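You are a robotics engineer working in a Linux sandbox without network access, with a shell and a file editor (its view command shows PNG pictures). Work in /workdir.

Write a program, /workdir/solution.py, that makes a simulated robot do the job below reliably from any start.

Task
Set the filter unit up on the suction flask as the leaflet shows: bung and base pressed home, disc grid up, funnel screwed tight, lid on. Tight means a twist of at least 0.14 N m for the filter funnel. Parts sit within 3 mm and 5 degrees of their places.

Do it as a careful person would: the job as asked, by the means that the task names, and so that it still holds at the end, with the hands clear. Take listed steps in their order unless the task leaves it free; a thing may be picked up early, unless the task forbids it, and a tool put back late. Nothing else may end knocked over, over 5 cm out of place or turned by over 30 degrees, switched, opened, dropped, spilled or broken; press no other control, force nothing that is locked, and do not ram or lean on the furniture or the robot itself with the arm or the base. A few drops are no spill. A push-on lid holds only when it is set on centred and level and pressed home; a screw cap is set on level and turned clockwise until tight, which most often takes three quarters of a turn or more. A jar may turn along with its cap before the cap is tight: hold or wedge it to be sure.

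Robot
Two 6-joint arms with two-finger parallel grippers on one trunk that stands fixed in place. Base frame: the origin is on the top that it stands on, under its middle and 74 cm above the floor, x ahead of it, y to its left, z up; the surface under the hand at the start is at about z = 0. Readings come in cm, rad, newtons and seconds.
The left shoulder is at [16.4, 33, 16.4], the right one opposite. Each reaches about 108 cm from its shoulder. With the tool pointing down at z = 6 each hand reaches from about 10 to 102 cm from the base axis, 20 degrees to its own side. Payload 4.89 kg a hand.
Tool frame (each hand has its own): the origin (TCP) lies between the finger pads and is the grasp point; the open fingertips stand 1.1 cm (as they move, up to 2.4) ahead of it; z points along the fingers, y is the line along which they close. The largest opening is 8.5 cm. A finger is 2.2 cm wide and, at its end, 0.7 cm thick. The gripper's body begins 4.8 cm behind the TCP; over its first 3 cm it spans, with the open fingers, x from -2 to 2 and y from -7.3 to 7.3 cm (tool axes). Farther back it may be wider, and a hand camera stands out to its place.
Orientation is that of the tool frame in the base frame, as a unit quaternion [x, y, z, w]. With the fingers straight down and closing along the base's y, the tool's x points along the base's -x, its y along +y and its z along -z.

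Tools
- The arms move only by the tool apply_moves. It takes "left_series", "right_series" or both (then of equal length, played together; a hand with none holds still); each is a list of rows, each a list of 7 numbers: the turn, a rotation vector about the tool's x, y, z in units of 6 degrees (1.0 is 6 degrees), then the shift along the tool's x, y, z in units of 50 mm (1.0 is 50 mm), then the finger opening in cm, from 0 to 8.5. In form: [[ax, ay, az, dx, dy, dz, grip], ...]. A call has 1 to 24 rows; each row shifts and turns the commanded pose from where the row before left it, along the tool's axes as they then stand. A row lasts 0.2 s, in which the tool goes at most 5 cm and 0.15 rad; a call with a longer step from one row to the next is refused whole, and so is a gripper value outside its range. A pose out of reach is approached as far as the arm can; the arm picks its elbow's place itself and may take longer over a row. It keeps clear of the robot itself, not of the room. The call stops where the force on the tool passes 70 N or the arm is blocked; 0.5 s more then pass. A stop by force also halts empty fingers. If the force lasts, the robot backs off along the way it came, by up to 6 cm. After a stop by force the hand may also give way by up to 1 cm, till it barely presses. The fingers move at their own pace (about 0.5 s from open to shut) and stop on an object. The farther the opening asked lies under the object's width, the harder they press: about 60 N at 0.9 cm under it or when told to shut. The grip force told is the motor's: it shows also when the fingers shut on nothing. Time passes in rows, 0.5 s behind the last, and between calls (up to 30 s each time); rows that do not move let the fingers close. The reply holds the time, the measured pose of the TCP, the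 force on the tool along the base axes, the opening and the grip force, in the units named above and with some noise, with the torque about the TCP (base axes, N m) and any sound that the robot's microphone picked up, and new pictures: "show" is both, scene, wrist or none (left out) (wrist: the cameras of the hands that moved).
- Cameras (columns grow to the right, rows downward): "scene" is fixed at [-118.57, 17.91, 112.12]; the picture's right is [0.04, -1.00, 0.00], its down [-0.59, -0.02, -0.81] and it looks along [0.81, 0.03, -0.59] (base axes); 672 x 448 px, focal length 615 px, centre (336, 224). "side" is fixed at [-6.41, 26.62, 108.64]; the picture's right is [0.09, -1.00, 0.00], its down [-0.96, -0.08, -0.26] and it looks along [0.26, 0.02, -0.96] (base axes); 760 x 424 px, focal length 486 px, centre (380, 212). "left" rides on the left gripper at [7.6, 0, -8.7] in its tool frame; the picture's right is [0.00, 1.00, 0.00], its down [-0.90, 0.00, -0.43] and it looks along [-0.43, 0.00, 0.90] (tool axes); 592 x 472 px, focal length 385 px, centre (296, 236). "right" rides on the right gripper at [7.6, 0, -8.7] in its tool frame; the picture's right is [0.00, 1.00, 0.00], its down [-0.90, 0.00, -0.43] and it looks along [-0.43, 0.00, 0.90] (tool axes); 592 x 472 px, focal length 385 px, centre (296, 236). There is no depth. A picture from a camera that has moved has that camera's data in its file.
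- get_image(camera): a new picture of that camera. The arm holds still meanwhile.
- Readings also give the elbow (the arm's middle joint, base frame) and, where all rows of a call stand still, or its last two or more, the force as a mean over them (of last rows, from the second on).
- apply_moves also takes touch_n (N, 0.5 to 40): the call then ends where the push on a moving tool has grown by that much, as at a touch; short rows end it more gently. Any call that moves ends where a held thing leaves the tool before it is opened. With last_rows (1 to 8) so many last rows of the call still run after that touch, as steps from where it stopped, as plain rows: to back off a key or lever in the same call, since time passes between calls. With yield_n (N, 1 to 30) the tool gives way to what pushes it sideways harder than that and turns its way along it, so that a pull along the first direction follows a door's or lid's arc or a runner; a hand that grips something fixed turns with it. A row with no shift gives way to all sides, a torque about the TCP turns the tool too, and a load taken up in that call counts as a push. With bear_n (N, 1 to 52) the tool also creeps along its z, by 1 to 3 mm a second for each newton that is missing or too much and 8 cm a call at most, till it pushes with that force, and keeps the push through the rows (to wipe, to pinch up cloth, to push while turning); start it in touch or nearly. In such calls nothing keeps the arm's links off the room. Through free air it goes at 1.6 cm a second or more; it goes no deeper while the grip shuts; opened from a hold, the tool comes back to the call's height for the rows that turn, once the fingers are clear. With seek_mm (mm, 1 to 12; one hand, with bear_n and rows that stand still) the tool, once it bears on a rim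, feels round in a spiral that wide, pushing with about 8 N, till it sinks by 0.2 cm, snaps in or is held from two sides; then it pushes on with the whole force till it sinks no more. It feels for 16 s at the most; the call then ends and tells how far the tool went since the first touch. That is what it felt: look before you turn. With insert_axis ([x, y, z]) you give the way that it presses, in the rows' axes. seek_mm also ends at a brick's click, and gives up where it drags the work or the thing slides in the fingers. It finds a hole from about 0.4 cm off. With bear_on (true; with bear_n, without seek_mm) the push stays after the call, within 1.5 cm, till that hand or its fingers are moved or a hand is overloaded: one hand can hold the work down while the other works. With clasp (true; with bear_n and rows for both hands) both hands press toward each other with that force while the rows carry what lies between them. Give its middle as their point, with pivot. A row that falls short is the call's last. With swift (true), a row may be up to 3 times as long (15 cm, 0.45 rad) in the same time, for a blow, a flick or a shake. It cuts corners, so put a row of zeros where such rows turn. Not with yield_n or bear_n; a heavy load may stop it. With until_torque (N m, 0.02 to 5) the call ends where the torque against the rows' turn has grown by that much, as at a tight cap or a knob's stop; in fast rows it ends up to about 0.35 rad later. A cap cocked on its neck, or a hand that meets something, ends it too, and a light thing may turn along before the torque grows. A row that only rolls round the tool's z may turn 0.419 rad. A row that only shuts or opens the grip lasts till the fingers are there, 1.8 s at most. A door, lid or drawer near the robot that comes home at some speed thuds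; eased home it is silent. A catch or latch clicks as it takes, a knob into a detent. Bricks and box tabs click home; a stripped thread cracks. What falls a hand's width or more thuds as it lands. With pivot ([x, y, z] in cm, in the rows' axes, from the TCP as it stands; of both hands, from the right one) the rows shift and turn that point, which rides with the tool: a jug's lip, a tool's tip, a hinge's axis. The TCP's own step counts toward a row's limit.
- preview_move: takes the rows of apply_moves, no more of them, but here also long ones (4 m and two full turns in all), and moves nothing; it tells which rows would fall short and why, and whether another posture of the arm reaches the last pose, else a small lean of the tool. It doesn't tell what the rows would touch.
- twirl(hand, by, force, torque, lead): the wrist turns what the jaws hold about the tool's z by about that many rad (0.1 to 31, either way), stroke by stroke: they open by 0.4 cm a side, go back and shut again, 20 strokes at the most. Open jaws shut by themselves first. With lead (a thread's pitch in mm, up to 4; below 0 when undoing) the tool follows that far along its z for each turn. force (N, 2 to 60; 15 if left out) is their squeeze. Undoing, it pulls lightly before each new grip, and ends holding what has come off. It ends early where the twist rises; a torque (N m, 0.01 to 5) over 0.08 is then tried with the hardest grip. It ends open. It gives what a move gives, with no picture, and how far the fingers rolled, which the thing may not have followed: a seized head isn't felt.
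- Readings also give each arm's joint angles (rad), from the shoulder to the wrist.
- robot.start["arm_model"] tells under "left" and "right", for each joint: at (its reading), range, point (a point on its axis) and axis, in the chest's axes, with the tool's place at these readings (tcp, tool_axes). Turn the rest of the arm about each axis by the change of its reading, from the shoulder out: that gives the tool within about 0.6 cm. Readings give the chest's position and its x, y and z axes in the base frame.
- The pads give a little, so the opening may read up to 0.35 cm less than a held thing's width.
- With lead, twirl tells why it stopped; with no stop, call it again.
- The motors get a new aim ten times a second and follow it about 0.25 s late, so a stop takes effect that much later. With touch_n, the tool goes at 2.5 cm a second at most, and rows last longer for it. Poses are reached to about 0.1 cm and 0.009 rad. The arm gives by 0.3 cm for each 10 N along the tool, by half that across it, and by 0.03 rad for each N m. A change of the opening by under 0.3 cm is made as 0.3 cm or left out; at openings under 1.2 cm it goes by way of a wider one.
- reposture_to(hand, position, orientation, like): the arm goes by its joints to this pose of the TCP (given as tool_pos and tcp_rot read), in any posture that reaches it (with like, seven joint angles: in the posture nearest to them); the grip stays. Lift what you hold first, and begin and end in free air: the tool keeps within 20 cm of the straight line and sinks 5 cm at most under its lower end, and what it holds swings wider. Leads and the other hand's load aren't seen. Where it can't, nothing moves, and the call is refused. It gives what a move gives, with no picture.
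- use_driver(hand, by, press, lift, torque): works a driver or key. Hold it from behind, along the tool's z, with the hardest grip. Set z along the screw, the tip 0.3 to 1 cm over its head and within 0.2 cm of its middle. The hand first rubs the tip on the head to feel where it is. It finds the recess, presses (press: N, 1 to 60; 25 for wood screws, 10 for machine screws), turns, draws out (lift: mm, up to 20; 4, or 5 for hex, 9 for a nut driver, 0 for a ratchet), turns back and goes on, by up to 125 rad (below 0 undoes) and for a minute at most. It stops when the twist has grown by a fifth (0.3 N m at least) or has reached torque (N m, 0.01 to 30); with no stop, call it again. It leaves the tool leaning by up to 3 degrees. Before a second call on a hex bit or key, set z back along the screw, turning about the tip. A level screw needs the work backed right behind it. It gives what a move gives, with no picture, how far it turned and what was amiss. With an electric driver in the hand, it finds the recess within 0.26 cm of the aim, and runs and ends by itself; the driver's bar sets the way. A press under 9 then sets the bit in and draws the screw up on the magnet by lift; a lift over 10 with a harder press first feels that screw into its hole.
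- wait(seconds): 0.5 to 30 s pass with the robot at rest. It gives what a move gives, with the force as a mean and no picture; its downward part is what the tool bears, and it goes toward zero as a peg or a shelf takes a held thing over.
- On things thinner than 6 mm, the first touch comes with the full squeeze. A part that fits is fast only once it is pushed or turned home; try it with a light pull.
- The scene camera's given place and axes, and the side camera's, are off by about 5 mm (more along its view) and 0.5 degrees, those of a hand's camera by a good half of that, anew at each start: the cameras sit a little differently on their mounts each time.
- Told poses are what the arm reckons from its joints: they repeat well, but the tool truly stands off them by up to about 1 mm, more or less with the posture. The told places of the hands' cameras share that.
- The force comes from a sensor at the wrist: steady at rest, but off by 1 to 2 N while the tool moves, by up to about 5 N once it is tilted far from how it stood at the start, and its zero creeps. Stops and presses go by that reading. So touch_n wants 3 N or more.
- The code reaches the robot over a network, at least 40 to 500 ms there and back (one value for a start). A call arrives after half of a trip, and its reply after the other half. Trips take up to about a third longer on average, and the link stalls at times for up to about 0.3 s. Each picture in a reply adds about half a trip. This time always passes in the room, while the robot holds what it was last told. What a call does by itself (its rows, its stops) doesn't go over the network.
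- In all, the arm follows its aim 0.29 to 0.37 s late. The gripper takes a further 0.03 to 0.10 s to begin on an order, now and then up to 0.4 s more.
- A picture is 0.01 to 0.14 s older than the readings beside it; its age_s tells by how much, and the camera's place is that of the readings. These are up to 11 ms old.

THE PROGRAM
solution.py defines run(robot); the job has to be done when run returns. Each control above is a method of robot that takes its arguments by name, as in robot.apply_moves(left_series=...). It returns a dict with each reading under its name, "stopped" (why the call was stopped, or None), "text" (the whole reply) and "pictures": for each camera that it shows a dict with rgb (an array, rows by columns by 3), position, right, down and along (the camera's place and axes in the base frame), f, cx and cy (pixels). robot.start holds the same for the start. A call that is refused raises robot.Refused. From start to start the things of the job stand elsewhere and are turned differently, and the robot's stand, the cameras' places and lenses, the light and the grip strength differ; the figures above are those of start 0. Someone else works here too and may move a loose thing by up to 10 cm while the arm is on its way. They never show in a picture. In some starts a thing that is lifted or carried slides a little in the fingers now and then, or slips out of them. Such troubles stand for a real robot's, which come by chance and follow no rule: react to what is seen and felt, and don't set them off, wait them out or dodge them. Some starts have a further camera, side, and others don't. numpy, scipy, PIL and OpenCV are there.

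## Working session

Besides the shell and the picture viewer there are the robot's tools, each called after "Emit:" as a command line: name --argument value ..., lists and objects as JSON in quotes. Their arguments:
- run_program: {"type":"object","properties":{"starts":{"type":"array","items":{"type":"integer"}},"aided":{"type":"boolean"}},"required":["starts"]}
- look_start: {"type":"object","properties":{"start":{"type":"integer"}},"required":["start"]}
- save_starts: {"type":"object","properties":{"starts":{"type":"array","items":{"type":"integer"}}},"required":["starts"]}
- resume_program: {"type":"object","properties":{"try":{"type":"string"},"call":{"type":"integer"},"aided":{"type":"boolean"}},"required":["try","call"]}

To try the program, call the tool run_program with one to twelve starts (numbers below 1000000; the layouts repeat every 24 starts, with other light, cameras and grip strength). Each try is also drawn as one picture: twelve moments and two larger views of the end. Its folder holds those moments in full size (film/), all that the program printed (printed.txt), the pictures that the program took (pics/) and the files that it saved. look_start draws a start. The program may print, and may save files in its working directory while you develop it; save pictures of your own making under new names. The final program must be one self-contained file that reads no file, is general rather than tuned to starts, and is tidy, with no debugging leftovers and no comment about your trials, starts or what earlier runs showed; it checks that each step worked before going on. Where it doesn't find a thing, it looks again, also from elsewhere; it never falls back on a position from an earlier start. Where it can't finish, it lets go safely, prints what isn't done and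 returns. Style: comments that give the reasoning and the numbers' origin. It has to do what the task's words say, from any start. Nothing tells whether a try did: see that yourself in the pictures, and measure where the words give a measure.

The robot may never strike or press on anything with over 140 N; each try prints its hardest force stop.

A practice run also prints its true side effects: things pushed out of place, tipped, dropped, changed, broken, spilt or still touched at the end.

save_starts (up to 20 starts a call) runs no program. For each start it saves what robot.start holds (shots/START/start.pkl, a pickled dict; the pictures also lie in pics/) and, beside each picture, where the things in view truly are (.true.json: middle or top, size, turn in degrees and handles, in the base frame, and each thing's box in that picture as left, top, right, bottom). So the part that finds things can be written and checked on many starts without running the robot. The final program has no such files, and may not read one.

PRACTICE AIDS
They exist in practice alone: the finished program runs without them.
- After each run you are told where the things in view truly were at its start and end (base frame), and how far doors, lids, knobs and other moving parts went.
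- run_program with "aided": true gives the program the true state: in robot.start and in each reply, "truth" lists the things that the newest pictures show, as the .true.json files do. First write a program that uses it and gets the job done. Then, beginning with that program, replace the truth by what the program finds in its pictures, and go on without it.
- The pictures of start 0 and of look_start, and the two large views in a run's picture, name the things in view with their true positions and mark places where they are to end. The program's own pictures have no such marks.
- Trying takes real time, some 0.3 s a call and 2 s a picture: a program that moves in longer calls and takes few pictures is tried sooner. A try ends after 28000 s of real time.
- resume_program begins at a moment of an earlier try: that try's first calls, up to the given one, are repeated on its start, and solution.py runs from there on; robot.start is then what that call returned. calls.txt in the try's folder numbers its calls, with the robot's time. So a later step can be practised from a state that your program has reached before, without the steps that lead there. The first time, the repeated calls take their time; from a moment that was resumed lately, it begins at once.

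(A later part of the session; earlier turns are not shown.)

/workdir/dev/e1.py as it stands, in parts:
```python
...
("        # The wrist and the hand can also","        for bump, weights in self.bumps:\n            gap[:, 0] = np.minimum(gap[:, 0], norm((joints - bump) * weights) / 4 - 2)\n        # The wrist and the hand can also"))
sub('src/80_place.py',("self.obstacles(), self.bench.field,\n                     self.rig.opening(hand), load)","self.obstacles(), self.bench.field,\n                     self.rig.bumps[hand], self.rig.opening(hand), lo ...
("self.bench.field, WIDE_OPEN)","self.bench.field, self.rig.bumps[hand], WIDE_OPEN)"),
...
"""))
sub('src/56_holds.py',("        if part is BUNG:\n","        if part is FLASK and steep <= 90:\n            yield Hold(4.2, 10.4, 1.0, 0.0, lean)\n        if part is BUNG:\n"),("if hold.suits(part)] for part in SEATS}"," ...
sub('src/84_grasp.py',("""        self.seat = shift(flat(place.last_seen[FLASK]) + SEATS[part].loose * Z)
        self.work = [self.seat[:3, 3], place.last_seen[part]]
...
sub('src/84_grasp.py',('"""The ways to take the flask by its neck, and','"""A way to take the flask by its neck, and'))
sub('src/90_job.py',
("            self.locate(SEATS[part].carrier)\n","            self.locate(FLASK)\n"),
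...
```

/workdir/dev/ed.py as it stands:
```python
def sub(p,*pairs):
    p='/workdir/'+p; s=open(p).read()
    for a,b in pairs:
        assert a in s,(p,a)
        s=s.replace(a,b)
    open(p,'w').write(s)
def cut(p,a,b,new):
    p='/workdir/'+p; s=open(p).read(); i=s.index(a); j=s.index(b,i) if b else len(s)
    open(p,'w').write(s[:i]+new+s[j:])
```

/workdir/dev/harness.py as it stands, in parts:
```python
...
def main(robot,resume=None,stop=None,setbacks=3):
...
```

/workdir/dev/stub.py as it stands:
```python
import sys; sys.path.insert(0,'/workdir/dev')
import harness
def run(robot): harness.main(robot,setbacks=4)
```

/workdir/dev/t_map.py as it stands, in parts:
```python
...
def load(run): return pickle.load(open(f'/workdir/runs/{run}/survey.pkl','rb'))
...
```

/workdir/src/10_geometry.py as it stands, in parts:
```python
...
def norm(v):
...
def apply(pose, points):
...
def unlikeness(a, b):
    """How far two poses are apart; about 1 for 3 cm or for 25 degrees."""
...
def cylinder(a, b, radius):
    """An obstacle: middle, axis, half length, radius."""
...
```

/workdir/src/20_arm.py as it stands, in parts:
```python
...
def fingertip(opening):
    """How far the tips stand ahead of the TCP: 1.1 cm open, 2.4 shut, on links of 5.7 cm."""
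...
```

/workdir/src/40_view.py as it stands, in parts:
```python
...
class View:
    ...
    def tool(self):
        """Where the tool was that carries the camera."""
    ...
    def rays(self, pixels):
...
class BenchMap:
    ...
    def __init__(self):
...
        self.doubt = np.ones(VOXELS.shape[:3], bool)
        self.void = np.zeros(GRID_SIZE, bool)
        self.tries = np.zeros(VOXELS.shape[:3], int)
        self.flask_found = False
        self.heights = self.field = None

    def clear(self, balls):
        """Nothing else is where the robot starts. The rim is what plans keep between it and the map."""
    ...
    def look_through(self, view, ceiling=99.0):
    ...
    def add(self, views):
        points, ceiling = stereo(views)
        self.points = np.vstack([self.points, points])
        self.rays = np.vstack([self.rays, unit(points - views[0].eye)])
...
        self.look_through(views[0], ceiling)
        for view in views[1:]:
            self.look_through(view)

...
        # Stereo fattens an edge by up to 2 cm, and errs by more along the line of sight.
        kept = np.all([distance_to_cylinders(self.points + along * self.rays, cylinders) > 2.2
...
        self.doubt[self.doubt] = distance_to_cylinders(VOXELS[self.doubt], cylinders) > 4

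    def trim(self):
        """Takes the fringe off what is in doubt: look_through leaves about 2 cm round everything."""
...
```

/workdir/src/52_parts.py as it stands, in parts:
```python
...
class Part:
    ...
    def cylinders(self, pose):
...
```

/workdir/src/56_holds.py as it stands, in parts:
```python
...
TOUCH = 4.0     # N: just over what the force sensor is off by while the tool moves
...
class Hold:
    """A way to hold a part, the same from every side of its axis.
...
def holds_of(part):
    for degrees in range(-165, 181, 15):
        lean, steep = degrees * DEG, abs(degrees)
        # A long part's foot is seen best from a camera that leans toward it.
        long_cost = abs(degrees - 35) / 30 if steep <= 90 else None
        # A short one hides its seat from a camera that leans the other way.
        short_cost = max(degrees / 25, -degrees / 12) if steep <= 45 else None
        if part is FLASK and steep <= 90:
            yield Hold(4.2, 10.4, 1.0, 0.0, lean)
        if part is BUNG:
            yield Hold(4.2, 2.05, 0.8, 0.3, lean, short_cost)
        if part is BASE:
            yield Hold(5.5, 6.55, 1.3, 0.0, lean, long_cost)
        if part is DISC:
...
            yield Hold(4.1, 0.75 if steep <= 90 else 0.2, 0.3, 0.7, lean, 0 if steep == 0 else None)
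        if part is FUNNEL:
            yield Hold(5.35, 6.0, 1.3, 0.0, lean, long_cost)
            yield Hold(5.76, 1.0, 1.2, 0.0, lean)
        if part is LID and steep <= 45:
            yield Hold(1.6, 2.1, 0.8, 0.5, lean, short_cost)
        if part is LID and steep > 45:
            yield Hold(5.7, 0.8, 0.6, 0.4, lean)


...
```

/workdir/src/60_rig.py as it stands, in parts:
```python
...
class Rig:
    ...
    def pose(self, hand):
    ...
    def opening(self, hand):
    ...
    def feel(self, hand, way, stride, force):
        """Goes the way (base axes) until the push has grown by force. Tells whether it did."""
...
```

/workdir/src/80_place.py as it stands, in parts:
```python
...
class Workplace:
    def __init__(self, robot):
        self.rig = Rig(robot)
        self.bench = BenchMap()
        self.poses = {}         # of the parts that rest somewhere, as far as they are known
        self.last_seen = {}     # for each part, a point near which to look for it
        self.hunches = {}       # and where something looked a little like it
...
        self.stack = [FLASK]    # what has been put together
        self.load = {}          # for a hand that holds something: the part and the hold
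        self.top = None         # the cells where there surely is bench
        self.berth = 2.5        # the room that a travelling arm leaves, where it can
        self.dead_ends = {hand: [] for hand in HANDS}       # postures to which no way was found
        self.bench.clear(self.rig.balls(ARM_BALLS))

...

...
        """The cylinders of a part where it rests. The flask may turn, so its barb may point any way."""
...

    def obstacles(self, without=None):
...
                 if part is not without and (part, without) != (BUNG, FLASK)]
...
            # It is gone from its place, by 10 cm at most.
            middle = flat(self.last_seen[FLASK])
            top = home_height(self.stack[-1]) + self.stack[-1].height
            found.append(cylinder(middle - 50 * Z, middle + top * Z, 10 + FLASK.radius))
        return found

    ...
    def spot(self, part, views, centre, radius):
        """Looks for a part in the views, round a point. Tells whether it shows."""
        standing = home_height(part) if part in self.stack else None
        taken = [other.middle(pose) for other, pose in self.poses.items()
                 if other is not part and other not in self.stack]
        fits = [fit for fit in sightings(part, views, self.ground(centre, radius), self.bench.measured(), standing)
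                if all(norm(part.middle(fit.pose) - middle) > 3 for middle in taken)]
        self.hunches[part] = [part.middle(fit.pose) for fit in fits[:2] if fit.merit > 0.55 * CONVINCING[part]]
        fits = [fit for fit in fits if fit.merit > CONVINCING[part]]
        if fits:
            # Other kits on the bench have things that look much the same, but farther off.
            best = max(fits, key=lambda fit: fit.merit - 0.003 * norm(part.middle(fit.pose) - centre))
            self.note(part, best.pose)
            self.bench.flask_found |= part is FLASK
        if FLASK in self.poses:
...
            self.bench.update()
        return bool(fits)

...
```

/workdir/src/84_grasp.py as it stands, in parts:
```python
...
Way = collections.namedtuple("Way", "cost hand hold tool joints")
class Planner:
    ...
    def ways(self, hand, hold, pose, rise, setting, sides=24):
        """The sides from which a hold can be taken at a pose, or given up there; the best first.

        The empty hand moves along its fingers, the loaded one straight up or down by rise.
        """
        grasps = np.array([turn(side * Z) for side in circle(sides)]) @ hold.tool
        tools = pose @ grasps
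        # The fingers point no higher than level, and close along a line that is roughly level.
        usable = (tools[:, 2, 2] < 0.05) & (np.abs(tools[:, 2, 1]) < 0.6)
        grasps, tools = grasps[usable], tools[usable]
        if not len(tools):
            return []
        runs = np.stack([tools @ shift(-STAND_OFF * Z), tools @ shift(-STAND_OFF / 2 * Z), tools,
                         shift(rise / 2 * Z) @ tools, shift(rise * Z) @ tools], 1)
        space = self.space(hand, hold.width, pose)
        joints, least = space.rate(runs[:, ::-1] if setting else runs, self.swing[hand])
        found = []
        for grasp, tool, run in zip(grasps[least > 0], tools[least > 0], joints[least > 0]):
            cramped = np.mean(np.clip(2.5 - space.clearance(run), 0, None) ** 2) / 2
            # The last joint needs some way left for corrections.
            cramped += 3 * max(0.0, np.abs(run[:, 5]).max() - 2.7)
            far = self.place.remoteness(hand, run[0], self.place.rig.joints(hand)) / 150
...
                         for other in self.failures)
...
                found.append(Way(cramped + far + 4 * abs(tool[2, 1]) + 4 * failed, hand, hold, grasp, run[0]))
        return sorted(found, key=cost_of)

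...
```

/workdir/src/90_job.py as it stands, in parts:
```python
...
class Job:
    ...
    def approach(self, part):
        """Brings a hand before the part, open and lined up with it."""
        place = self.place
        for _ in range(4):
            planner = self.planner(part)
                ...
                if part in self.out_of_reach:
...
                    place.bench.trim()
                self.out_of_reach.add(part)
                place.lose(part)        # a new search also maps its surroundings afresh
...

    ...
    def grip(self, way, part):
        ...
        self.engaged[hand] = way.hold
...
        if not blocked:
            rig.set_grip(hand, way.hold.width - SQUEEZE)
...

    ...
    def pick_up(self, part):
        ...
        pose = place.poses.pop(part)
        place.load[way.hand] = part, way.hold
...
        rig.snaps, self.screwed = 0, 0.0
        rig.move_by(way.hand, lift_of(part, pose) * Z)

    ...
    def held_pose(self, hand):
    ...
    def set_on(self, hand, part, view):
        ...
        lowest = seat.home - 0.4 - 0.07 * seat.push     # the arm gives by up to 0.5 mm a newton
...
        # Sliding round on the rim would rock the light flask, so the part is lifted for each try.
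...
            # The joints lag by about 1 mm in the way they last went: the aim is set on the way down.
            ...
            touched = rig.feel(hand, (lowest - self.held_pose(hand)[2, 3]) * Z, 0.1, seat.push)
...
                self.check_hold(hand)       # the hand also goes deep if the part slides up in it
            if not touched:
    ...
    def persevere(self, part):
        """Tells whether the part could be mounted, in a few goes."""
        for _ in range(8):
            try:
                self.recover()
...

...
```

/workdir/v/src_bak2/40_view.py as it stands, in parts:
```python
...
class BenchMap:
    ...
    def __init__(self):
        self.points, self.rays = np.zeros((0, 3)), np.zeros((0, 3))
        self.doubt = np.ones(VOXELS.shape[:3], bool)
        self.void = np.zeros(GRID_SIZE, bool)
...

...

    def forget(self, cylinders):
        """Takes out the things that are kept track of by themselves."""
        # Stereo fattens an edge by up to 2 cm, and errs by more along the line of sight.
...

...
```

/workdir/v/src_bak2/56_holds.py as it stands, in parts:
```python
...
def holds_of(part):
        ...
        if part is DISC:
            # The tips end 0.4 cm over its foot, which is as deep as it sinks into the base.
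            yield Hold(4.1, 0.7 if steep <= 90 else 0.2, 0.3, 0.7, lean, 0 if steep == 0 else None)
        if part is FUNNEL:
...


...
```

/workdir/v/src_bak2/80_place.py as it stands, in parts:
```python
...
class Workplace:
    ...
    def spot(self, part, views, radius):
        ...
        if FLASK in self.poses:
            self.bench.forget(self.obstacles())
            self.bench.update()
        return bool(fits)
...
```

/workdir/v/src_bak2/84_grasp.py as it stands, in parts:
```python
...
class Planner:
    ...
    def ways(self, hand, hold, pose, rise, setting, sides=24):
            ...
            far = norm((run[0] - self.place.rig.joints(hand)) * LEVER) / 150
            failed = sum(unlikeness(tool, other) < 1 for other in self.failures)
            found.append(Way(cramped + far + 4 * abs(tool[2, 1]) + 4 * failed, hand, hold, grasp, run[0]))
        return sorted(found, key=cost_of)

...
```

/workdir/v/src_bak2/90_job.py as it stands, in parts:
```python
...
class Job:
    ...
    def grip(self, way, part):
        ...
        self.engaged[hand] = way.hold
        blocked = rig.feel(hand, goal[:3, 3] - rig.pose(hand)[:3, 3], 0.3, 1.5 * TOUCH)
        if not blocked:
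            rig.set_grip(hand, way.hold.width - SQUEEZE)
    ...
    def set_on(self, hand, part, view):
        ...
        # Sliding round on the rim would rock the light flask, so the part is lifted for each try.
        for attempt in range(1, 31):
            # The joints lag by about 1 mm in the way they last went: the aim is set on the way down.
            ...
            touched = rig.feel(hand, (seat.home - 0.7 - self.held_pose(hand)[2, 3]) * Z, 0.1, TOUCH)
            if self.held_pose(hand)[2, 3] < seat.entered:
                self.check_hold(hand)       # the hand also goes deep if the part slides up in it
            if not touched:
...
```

```bash
cd /workdir && python3 - <<'E'
import sys; sys.path.insert(0,'dev')
from ed import *
sub('src/56_holds.py',("""            # The tips end 0.4 cm over its foot, which is as deep as it sinks into the base.
            yield Hold(4.1, 0.7 if steep""","""            # The tips end 0.45 cm over its foot, for it sinks 0.4 cm into the base.
            yield Hold(4.1, 0.75 if steep"""))
sub('src/90_job.py',("""        blocked = rig.feel(hand, goal[:3, 3] - rig.pose(hand)[:3, 3], 0.3, 1.5 * TOUCH)
""","""        # The second, short stage makes good what the joints lag in the first.
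        blocked = any(rig.feel(hand, apply(goal, -short * Z) - rig.pose(hand)[:3, 3], 0.3, 1.5 * TOUCH)
                      for short in (0.6, 0.0))
"""),
("""        for attempt in range(1, 31):""","""        for attempt in range(1, 25):"""),
("""        # Sliding round on the rim would rock""","""        # Fingertips that reach far down the part land on the rim before it is in very deep.
        tips = apply(self.place.load[hand][1].tool, fingertip(rig.opening(hand)) * Z)[2]
        entered = np.clip(seat.rim - tips + 0.07, seat.entered, seat.rim - 0.11)
        # Sliding round on the rim would rock"""),
("""            if self.held_pose(hand)[2, 3] < seat.entered:
                self.check_hold""","""            if self.held_pose(hand)[2, 3] < entered:
                self.check_hold"""),
("""            if self.held_pose(hand)[2, 3] < seat.entered:
                self.place.note""","""            if self.held_pose(hand)[2, 3] < entered:
                self.place.note"""),
("""        place.load[way.hand] = part, way.hold
""","""        place.load[way.hand] = part, way.hold
        place.mapped_without[part] = place.bench.stations
"""),
("""                    place.bench.trim()
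""","""                    place.mapped_without.pop(part, None)
                    place.bench.trim()
"""))
sub('src/40_view.py',("""        self.points, self.rays = np.zeros((0, 3)), np.zeros((0, 3))
""","""        self.points, self.rays, self.origins = np.zeros((0, 3)), np.zeros((0, 3)), np.zeros(0)
        self.stations = 0       # how many have been added; origins tells from which each point is
"""),
("""        self.look_through(views[0], ceiling)
""","""        self.origins = np.r_[self.origins, np.full(len(points), self.stations)]
        self.stations += 1
        self.look_through(views[0], ceiling)
"""),
('''    def forget(self, cylinders):
        """Takes out the things that are kept track of by themselves."""''','''    def forget(self, cylinders, since):
        """Takes out a thing that is kept track of by itself, and has been there since some station."""'''),
("""                       for along in (-2, 0, 2, 4)], 0)
        self.points, self.rays = self.points[kept], self.rays[kept]
""","""                       for along in (-2, 0, 2, 4)], 0) | (self.origins < since)
        self.points, self.rays, self.origins = self.points[kept], self.rays[kept], self.origins[kept]
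"""))
sub('src/80_place.py',("""        self.stack = [FLASK] ""","""        self.mapped_without = {}    # for a part that was taken up, how far the map had got by then
        self.stack = [FLASK] """),
("""            self.bench.forget(self.obstacles())
""","""            for known in self.poses:
                self.bench.forget(self.shape(known), self.mapped_without.get(known, 0))
"""),
("""    def obstacles(self, without=None):
        # Fingers that take the flask by its neck also lie against the bung.
        found = [c for part, pose in self.poses.items() for c in part.cylinders(pose)
                 if part is not without and (part, without) != (BUNG, FLASK)]
        if FLASK in self.poses:
            # The flask may turn, so its barb may point any way.
            barb = apply(self.poses[FLASK], BARB_HEIGHT * Z)
            found.append(cylinder(barb - 0.5 * Z, barb + 0.5 * Z, BARB_REACH))
        elif self.bench.flask_found:
""","""    def shape(self, part):
        \"\"\"The cylinders of a part where it rests. The flask may turn, so its barb may point any way.\"\"\"
        barb = apply(self.poses[part], BARB_HEIGHT * Z)
        return (part.cylinders(self.poses[part])
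                + [cylinder(barb - 0.5 * Z, barb + 0.5 * Z, BARB_REACH)] * (part is FLASK))

    def obstacles(self, without=None):
        # Fingers that take the flask by its neck also lie against the bung, but keep off the barb.
        found = [c for part in self.poses for c in self.shape(part)
                 if part is not without and (part, without) != (BUNG, FLASK)]
        if without is FLASK:
            found.append(self.shape(FLASK)[-1])
        if FLASK not in self.poses and self.bench.flask_found:
"""))
sub('src/84_grasp.py',("""            failed = sum(unlikeness(tool, other) < 1 for other in self.failures)
            found.append(Way(cramped + far + 4 * abs(tool[2, 1]) + 4 * failed, hand, hold, grasp, run[0]))
""","""            # Whatever the lean, the fingers don't go a third time to where they have failed.
            failed = sum(norm(tool[:3, 3] - other[:3, 3]) < 2.5 and abs(tool[:3, 1] @ other[:3, 1]) > 0.95
                         for other in self.failures)
            if failed < 2:
                found.append(Way(cramped + far + 4 * abs(tool[2, 1]) + 4 * failed, hand, hold, grasp, run[0]))
"""))
E
sed -i "s/job.place.__dict__.setdefault('hunches',{});/job.place.__dict__.setdefault('mapped_without',{BASE:1}); job.place.bench.__dict__.setdefault('origins',np.zeros(len(job.place.bench.points))); job.place.bench.__dict__.setdefault('stations',1);/" dev/harness.py
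cat > solution.py <<'E'
import sys; sys.path.insert(0,'/workdir/dev')
import harness
def run(robot): harness.main(robot,resume=('042_start19',138),stop='disc',setbacks=4)
E
grep -n "def unlikeness" -A6 src/*.py
```

```text
src/10_geometry.py:100:def unlikeness(a, b):
src/10_geometry.py-101-    """How far two poses are apart; about 1 for 3 cm or for 25 degrees."""
src/10_geometry.py-102-    return norm(((a - b) * [1.5, 1.5, 1.5, 0.3]).ravel())
src/10_geometry.py-103-
src/10_geometry.py-104-
src/10_geometry.py-105-def cylinder(a, b, radius):
src/10_geometry.py-106-    """An obstacle: middle, axis, half length, radius."""
```

Emit:
resume_program --try "042_start19" --call 138 --aided true

```text
start 19: the program ran to its end; ended at 433 s after 71 calls; force stops 0; side effects: none; picture: runs/043_start19/film.png
truly, at the start (base frame, cm): suction flask middle [51.6, -51.1, 5.5], turned -179.0 degrees; filter disc middle [71.7, -34.5, 0.5], turned -79.0 degrees; funnel lid middle [25.5, -22.8, 1.3], turned 61.0 degrees; silicone bung middle [45.3, -12.6, 1.4], turned 11.0 degrees; filter base middle [62.4, -29.9, 2.8], turned 179.0 degrees; filter funnel middle [40.8, -34.8, 2.8], turned 165.0 degrees; filter leaflet middle [32.9, -61.4, 13.3], turned 133.0 degrees; green oxygen sensor middle [23.6, -8.1, 4.3], turned 135.0 degrees; blue acidity sensor middle [21.1, -5.5, 4.3], turned 135.0 degrees; yellow turbidity sensor middle [18.5, -3.0, 4.3], turned 135.0 degrees; red conductivity sensor middle [16.0, -0.4, 4.3], turned 135.0 degrees; sensor holder middle [17.0, -1.4, 2.5], turned 135.0 degrees; stem holder middle [68.2, -54.1, 1.8], turned 135.0 degrees; wiper shaft middle [13.4, 2.1, 5.5], turned 135.0 degrees
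truly, at the end (base frame, cm): suction flask middle [51.8, -51.5, 5.5], turned -179.0 degrees; filter disc middle [72.0, -34.5, 0.5], turned -76.0 degrees; funnel lid middle [25.5, -22.8, 1.3], turned 61.0 degrees; silicone bung middle [52.0, -51.5, 11.1], turned -119.0 degrees; filter base middle [52.0, -51.5, 11.7], turned 96.0 degrees; filter funnel middle [40.8, -34.8, 2.8], turned 165.0 degrees; filter leaflet middle [32.9, -61.4, 13.3], turned 133.0 degrees; stem holder middle [68.2, -54.1, 1.8], turned 135.0 degrees
stack 3 calls 209 real 174 cpu 40
```

```bash
cd /workdir && dev/sm.sh 043_start19; python3 - <<'E'
import sys; sys.path.insert(0,'dev')
from ed import *
sub('src/90_job.py',('''in a few goes."""
''','''in a few goes."""
        self.failures.clear()
'''))
E
sed -i 's/setbacks=4/setbacks=9/' dev/stub.py; cp dev/stub.py solution.py; nproc
```

```text
== 043_start19
 @138 | @138 LOCATE BASE | @138 SEARCH BASE | r 65 c0.9 | @164 LAY_DOWN RIGHT | base [ 3.24 27.94 2.96]m0 | r 30 c1.2 | base [-0.04 -0.06 7.73]m0 | snap 
 @209
2
```

Emit:
run_program --starts '[20,21,22,24,32,35,40,43,47,26,37,41]' --aided true

```text
start 20: the program ran to its end; ended at 692 s after 318 calls; force stops 0; side effects: none; picture: runs/044_start20/film.png
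truly, at the start (base frame, cm): suction flask middle [62.6, 25.6, 5.5], turned 54.0 degrees; filter disc middle [60.0, 37.8, 0.5], turned -69.0 degrees; funnel lid middle [75.8, 52.9, 1.3], turned -11.0 degrees; silicone bung middle [76.4, 39.5, 1.4], turned 77.0 degrees; filter base middle [42.7, 36.9, 2.8], turned -86.0 degrees; filter funnel middle [49.4, 44.2, 2.8], turned 139.0 degrees; filter leaflet middle [32.3, 62.7, 13.3], turned 42.0 degrees; stem holder middle [37.8, 23.7, 1.8], turned 45.0 degrees
truly, at the end (base frame, cm): suction flask middle [63.2, 25.6, 5.5], turned 39.0 degrees; filter disc middle [63.1, 25.5, 15.9], turned -112.0 degrees; funnel lid middle [63.1, 25.4, 23.3], turned -26.0 degrees; silicone bung middle [63.1, 25.5, 11.1], turned 100.0 degrees; filter base middle [63.1, 25.5, 11.7], turned 18.0 degrees; filter funnel middle [63.1, 25.5, 18.7], turned -160.0 degrees
The filter unit is set up.
stack 6 calls 318 real 1119 cpu 141

start 21: the program ran to its end; ended at 712 s after 323 calls; force stops 0; side effects: none; picture: runs/044_start21/film.png
truly, at the start (base frame, cm): suction flask middle [35.0, -23.3, 5.5], turned 4.0 degrees; filter disc middle [24.4, -31.3, 0.5], turned 134.0 degrees; funnel lid middle [37.9, -37.4, 1.3], turned -33.0 degrees; silicone bung middle [28.6, -14.8, 1.4], turned 51.0 degrees; filter base middle [17.1, -35.4, 2.8], turned 140.0 degrees; filter funnel middle [40.9, -53.6, 2.8], turned 100.0 degrees; filter leaflet middle [48.3, -0.8, 13.3], turned -41.0 degrees; stem holder middle [9.5, -9.5, 1.8], turned -45.0 degrees
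truly, at the end (base frame, cm): suction flask middle [34.9, -23.5, 5.5], turned -33.0 degrees; filter disc middle [34.8, -23.4, 15.9], turned -20.0 degrees; funnel lid middle [34.8, -23.5, 23.3], turned -4.0 degrees; silicone bung middle [34.7, -23.4, 11.1], turned -5.0 degrees; filter base middle [34.7, -23.4, 11.7], turned -137.0 degrees; filter funnel middle [34.7, -23.4, 18.7], turned -66.0 degrees
The filter unit is set up.
stack 6 calls 323 real 1189 cpu 166

start 22: the program ran to its end; ended at 671 s after 323 calls; force stops 0; side effects: none; picture: runs/044_start22/film.png
truly, at the start (base frame, cm): suction flask middle [32.5, -29.6, 5.5], turned -165.0 degrees; filter disc middle [14.0, -29.6, 0.5], turned 80.0 degrees; funnel lid middle [29.0, -48.0, 1.3], turned 23.0 degrees; silicone bung middle [14.0, -19.1, 1.4], turned 126.0 degrees; filter base middle [26.6, -6.2, 2.8], turned 160.0 degrees; filter funnel middle [49.3, -35.0, 2.8], turned -140.0 degrees; filter leaflet middle [50.1, -2.2, 13.3], turned -55.0 degrees; green oxygen sensor middle [54.2, -55.6, 4.3], turned -45.0 degrees; blue acidity sensor middle [56.7, -58.1, 4.3], turned -45.0 degrees; yellow turbidity sensor middle [59.3, -60.7, 4.3], turned -45.0 degrees; red conductivity sensor middle [61.8, -63.2, 4.3], turned -45.0 degrees; wiper shaft middle [64.4, -65.7, 5.5], turned -45.0 degrees; sensor holder middle [60.8, -62.2, 2.5], turned -45.0 degrees; wiper brush middle [67.7, -69.0, 4.0], turned -45.0 degrees
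truly, at the end (base frame, cm): suction flask middle [33.0, -29.3, 5.5], turned -178.0 degrees; filter disc middle [33.3, -29.3, 15.9], turned 83.0 degrees; funnel lid middle [33.2, -29.3, 23.3], turned -172.0 degrees; silicone bung middle [33.3, -29.3, 11.1], turned 92.0 degrees; filter base middle [33.3, -29.3, 11.7], turned 36.0 degrees; filter funnel middle [33.3, -29.3, 18.7], turned 133.0 degrees
The filter unit is set up.
stack 6 calls 323 real 1094 cpu 147

start 24: the program ran to its end; ended at 783 s after 370 calls; force stops 0; side effects: none; picture: runs/044_start24/film.png
truly, at the start (base frame, cm): suction flask middle [23.6, 10.6, 5.5], turned 142.0 degrees; filter disc middle [3.7, -13.1, 0.5], turned 114.0 degrees; funnel lid middle [6.6, 10.3, 1.3], turned -42.0 degrees; silicone bung middle [-7.3, 11.2, 1.4], turned -85.0 degrees; filter base middle [11.2, 25.2, 2.8], turned 159.0 degrees; filter funnel middle [16.0, 1.0, 2.8], turned -71.0 degrees; filter leaflet middle [36.9, -7.1, 13.3], turned -145.0 degrees; scrap tray middle [55.9, 61.5, 1.4], turned -135.0 degrees; stem holder middle [25.8, 25.8, 1.8], turned -135.0 degrees
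truly, at the end (base frame, cm): suction flask middle [23.7, 10.6, 5.5], turned 142.0 degrees; filter disc middle [41.7, 16.3, 0.5], turned -27.0 degrees; funnel lid middle [6.6, 10.3, 1.3], turned -42.0 degrees; silicone bung middle [23.9, 10.4, 11.1], turned -105.0 degrees; filter base middle [23.9, 10.4, 11.7], turned 30.0 degrees; filter funnel middle [16.0, 1.0, 2.8], turned -71.0 degrees
Trouble with the bung: it slipped out of the fingers.
Trouble with the disc: it slipped out of the fingers.
Trouble with the disc: no hand can take it where it lies.
Trouble with the disc: no hand can take it where it lies.
Trouble with the disc: no hand can take it where it lies.
Trouble with the disc: no hand can take it where it lies.
Trouble with the disc: no hand can take it where it lies.
Trouble with the disc: no hand can take it where it lies.
Trouble with the disc: no hand can take it where it lies.
Not done: disc, funnel, lid
stack 3 calls 370 real 1326 cpu 273

start 32: the program ran to its end; ended at 811 s after 339 calls; force stops 0; side effects: none; picture: runs/044_start32/film.png
truly, at the start (base frame, cm): suction flask middle [20.6, -32.4, 5.5], turned -45.0 degrees; filter disc middle [-2.9, -23.8, 0.5], turned -111.0 degrees; funnel lid middle [44.2, -48.1, 1.3], turned -85.0 degrees; silicone bung middle [10.2, -26.3, 1.4], turned 23.0 degrees; filter base middle [17.4, -14.7, 2.8], turned -144.0 degrees; filter funnel middle [25.7, -50.7, 2.8], turned -175.0 degrees; filter leaflet middle [39.2, -6.4, 13.3], turned -55.0 degrees; stem holder middle [6.0, -13.1, 1.8], turned -45.0 degrees
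truly, at the end (base frame, cm): suction flask middle [22.9, -28.9, 5.5], turned -47.0 degrees; filter disc middle [22.8, -28.7, 15.9], turned -167.0 degrees; funnel lid middle [22.8, -28.7, 23.3], turned -115.0 degrees; silicone bung middle [22.8, -28.7, 11.1], turned 17.0 degrees; filter base middle [22.8, -28.7, 11.7], turned 79.0 degrees; filter funnel middle [22.8, -28.7, 18.7], turned -86.0 degrees
The filter unit is set up.
stack 6 calls 339 real 1253 cpu 178

start 35: the program ran to its end; ended at 565 s after 297 calls; force stops 0; side effects: none; picture: runs/044_start35/film.png
truly, at the start (base frame, cm): suction flask middle [49.8, -54.0, 5.5], turned -105.0 degrees; filter disc middle [41.3, -24.3, 0.5], turned -22.0 degrees; funnel lid middle [34.6, -32.4, 1.3], turned 74.0 degrees; silicone bung middle [28.6, -14.7, 1.4], turned 3.0 degrees; filter base middle [72.7, -42.6, 4.7], turned 169.0 degrees; filter funnel middle [50.3, -32.8, 2.8], turned 175.0 degrees; filter leaflet middle [30.6, -64.5, 13.3], turned 127.0 degrees; green oxygen sensor middle [23.6, -8.1, 4.3], turned 135.0 degrees; blue acidity sensor middle [21.1, -5.5, 4.3], turned 135.0 degrees; yellow turbidity sensor middle [18.5, -3.0, 4.3], turned 135.0 degrees; red conductivity sensor middle [16.0, -0.4, 4.3], turned 135.0 degrees; sensor holder middle [17.0, -1.4, 2.5], turned 135.0 degrees; wiper shaft middle [13.4, 2.1, 5.5], turned 135.0 degrees
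truly, at the end (base frame, cm): suction flask middle [50.2, -54.1, 5.5], turned -130.0 degrees; filter disc middle [50.4, -53.9, 15.9], turned -102.0 degrees; funnel lid middle [50.4, -53.8, 23.3], turned -106.0 degrees; silicone bung middle [50.4, -53.9, 11.1], turned 153.0 degrees; filter base middle [50.4, -53.9, 11.7], turned 61.0 degrees; filter funnel middle [50.4, -53.9, 18.7], turned -93.0 degrees
The filter unit is set up.
stack 6 calls 297 real 1063 cpu 141

start 40: the program ran to its end; ended at 642 s after 299 calls; force stops 0; side effects: none; picture: runs/044_start40/film.png
truly, at the start (base frame, cm): suction flask middle [54.8, 21.4, 5.5], turned -94.0 degrees; filter disc middle [38.4, 36.9, 0.5], turned 116.0 degrees; funnel lid middle [72.1, 25.6, 1.3], turned 118.0 degrees; silicone bung middle [47.1, 40.0, 1.4], turned 21.0 degrees; filter base middle [40.3, 46.4, 2.8], turned -74.0 degrees; filter funnel middle [63.9, 35.9, 2.8], turned -41.0 degrees; filter leaflet middle [37.5, 71.9, 13.3], turned 54.0 degrees
truly, at the end (base frame, cm): suction flask middle [55.0, 21.2, 5.5], turned -103.0 degrees; filter disc middle [55.1, 21.5, 15.9], turned 68.0 degrees; funnel lid middle [55.0, 21.4, 23.3], turned 120.0 degrees; silicone bung middle [55.0, 21.5, 11.1], turned -23.0 degrees; filter base middle [55.0, 21.5, 11.7], turned 151.0 degrees; filter funnel middle [55.0, 21.5, 18.7], turned 100.0 degrees
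The filter unit is set up.
stack 6 calls 299 real 1025 cpu 138

start 43: the program ran to its end; ended at 724 s after 316 calls; force stops 0; side effects: none; picture: runs/044_start43/film.png
truly, at the start (base frame, cm): suction flask middle [51.6, -51.1, 5.5], turned -179.0 degrees; filter disc middle [71.7, -34.5, 0.5], turned -79.0 degrees; funnel lid middle [25.5, -22.8, 1.3], turned 61.0 degrees; silicone bung middle [45.3, -12.6, 1.4], turned 11.0 degrees; filter base middle [62.4, -29.9, 2.8], turned 179.0 degrees; filter funnel middle [40.8, -34.8, 2.8], turned 165.0 degrees; filter leaflet middle [32.9, -61.4, 13.3], turned 133.0 degrees; green oxygen sensor middle [23.6, -8.1, 4.3], turned 135.0 degrees; blue acidity sensor middle [21.1, -5.5, 4.3], turned 135.0 degrees; yellow turbidity sensor middle [18.5, -3.0, 4.3], turned 135.0 degrees; red conductivity sensor middle [16.0, -0.4, 4.3], turned 135.0 degrees; wiper shaft middle [13.4, 2.1, 5.5], turned 135.0 degrees; sensor holder middle [17.0, -1.4, 2.5], turned 135.0 degrees; wiper brush middle [10.1, 5.4, 4.0], turned 135.0 degrees; stem holder middle [68.2, -54.1, 1.8], turned 135.0 degrees
truly, at the end (base frame, cm): suction flask middle [51.7, -51.4, 5.5], turned 148.0 degrees; filter disc middle [51.9, -51.5, 15.9], turned -124.0 degrees; funnel lid middle [51.8, -51.5, 23.3], turned 79.0 degrees; silicone bung middle [51.9, -51.5, 11.1], turned 166.0 degrees; filter base middle [51.9, -51.5, 11.7], turned 10.0 degrees; filter funnel middle [51.9, -51.5, 18.7], turned -117.0 degrees
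Trouble with the lid: it slipped out of the fingers.
The filter unit is set up.
stack 6 calls 316 real 1156 cpu 145

start 47: the program ran to its end; ended at 574 s after 305 calls; force stops 0; side effects: none; picture: runs/044_start47/film.png
truly, at the start (base frame, cm): suction flask middle [38.7, -33.3, 5.5], turned -107.0 degrees; filter disc middle [40.3, -50.9, 0.5], turned -42.0 degrees; funnel lid middle [49.5, -42.7, 1.3], turned 125.0 degrees; silicone bung middle [59.5, -42.8, 1.4], turned -47.0 degrees; filter base middle [20.5, -44.3, 2.8], turned -150.0 degrees; filter funnel middle [46.6, -59.8, 2.8], turned -168.0 degrees; filter leaflet middle [43.4, -7.5, 13.3], turned -47.0 degrees; green oxygen sensor middle [57.7, -66.2, 4.3], turned -45.0 degrees; blue acidity sensor middle [60.3, -68.7, 4.3], turned -45.0 degrees
truly, at the end (base frame, cm): suction flask middle [38.8, -33.5, 5.5], turned -145.0 degrees; filter disc middle [39.0, -33.4, 15.9], turned -63.0 degrees; funnel lid middle [39.0, -33.5, 23.3], turned 139.0 degrees; silicone bung middle [39.0, -33.4, 11.1], turned -77.0 degrees; filter base middle [39.0, -33.4, 11.7], turned -156.0 degrees; filter funnel middle [39.0, -33.4, 18.7], turned 26.0 degrees
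The filter unit is set up.
stack 6 calls 305 real 1000 cpu 145

start 26: the program ran to its end; ended at 1177 s after 519 calls; force stops 0; side effects: none; picture: runs/044_start26/film.png
truly, at the start (base frame, cm): suction flask middle [24.7, -33.2, 5.5], turned 147.0 degrees; filter disc middle [42.6, -35.7, 0.5], turned 37.0 degrees; funnel lid middle [53.1, -32.6, 1.3], turned 41.0 degrees; silicone bung middle [20.3, -20.6, 1.4], turned -45.0 degrees; filter base middle [34.1, -15.5, 2.8], turned 6.0 degrees; filter funnel middle [35.5, -58.4, 2.8], turned -15.0 degrees; filter leaflet middle [52.8, -4.3, 13.3], turned -53.0 degrees; green oxygen sensor middle [57.7, -59.1, 4.3], turned -45.0 degrees; blue acidity sensor middle [60.3, -61.6, 4.3], turned -45.0 degrees; yellow turbidity sensor middle [62.8, -64.2, 4.3], turned -45.0 degrees
truly, at the end (base frame, cm): suction flask middle [25.0, -33.3, 5.5], turned 124.0 degrees; filter disc middle [25.1, -33.5, 15.9], turned 2.0 degrees; funnel lid middle [25.1, -33.5, 23.3], turned 27.0 degrees; silicone bung middle [25.1, -33.5, 11.1], turned -104.0 degrees; filter base middle [25.1, -33.5, 11.7], turned -177.0 degrees; filter funnel middle [25.1, -33.5, 18.7], turned 16.0 degrees
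Trouble with the base: it slipped out of the fingers.
Trouble with the base: it slipped out of the fingers.
Trouble with the base: it slipped out of the fingers.
Trouble with the base: it slipped out of the fingers.
Trouble with the funnel: it slipped out of the fingers.
The filter unit is set up.
stack 6 calls 519 real 1668 cpu 290

start 37: the program ran to its end; ended at 1885 s after 936 calls; force stops 0; side effects: none; picture: runs/044_start37/film.png
truly, at the start (base frame, cm): suction flask middle [37.0, -44.4, 5.5], turned 44.0 degrees; filter disc middle [23.5, -28.3, 0.5], turned 132.0 degrees; funnel lid middle [34.0, -26.7, 1.3], turned 43.0 degrees; silicone bung middle [52.8, -43.4, 1.4], turned 22.0 degrees; filter base middle [21.3, -40.1, 2.8], turned -20.0 degrees; filter funnel middle [14.7, -52.8, 2.8], turned -138.0 degrees; filter leaflet middle [57.9, -19.3, 13.3], turned -42.0 degrees
truly, at the end (base frame, cm): suction flask middle [37.3, -44.4, 5.5], turned 45.0 degrees; filter disc middle [5.5, -4.9, 2.1], turned 138.0 degrees; funnel lid middle [34.0, -26.7, 1.3], turned 43.0 degrees; silicone bung middle [37.1, -44.5, 11.1], turned 15.0 degrees; filter base middle [37.1, -44.5, 11.7], turned 19.0 degrees; filter funnel middle [14.7, -52.8, 2.8], turned -138.0 degrees
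Trouble with the disc: it slipped out of the fingers.
Trouble with the disc: the disc is nowhere to be seen.
Trouble with the disc: no hand can take it where it lies.
Trouble with the disc: no hand can take it where it lies.
Trouble with the disc: the disc is nowhere to be seen.
Trouble with the disc: no hand can take it where it lies.
Trouble with the disc: no hand can take it where it lies.
Trouble with the disc: no hand can take it where it lies.
Not done: disc, funnel, lid
stack 3 calls 936 real 2325 cpu 532

start 41: the program ran to its end; ended at 795 s after 350 calls; force stops 0; side effects: none; picture: runs/044_start41/film.png
truly, at the start (base frame, cm): suction flask middle [19.5, -26.9, 5.5], turned 23.0 degrees; filter disc middle [35.4, -41.2, 0.5], turned 131.0 degrees; funnel lid middle [41.3, -18.6, 1.3], turned -93.0 degrees; silicone bung middle [27.3, -50.0, 1.4], turned 68.0 degrees; filter base middle [28.7, -13.9, 2.8], turned 5.0 degrees; filter funnel middle [50.0, -40.2, 2.8], turned -124.0 degrees; filter leaflet middle [47.0, 1.6, 13.3], turned -40.0 degrees; stem holder middle [13.1, -13.1, 1.8], turned -45.0 degrees
truly, at the end (base frame, cm): suction flask middle [19.7, -26.9, 5.5], turned 13.0 degrees; filter disc middle [19.4, -27.0, 15.9], turned -50.0 degrees; funnel lid middle [19.4, -27.0, 23.3], turned -108.0 degrees; silicone bung middle [19.4, -27.0, 11.1], turned 90.0 degrees; filter base middle [19.4, -27.0, 11.7], turned 164.0 degrees; filter funnel middle [19.4, -27.0, 18.7], turned -130.0 degrees
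The filter unit is set up.
stack 6 calls 350 real 1260 cpu 184
```

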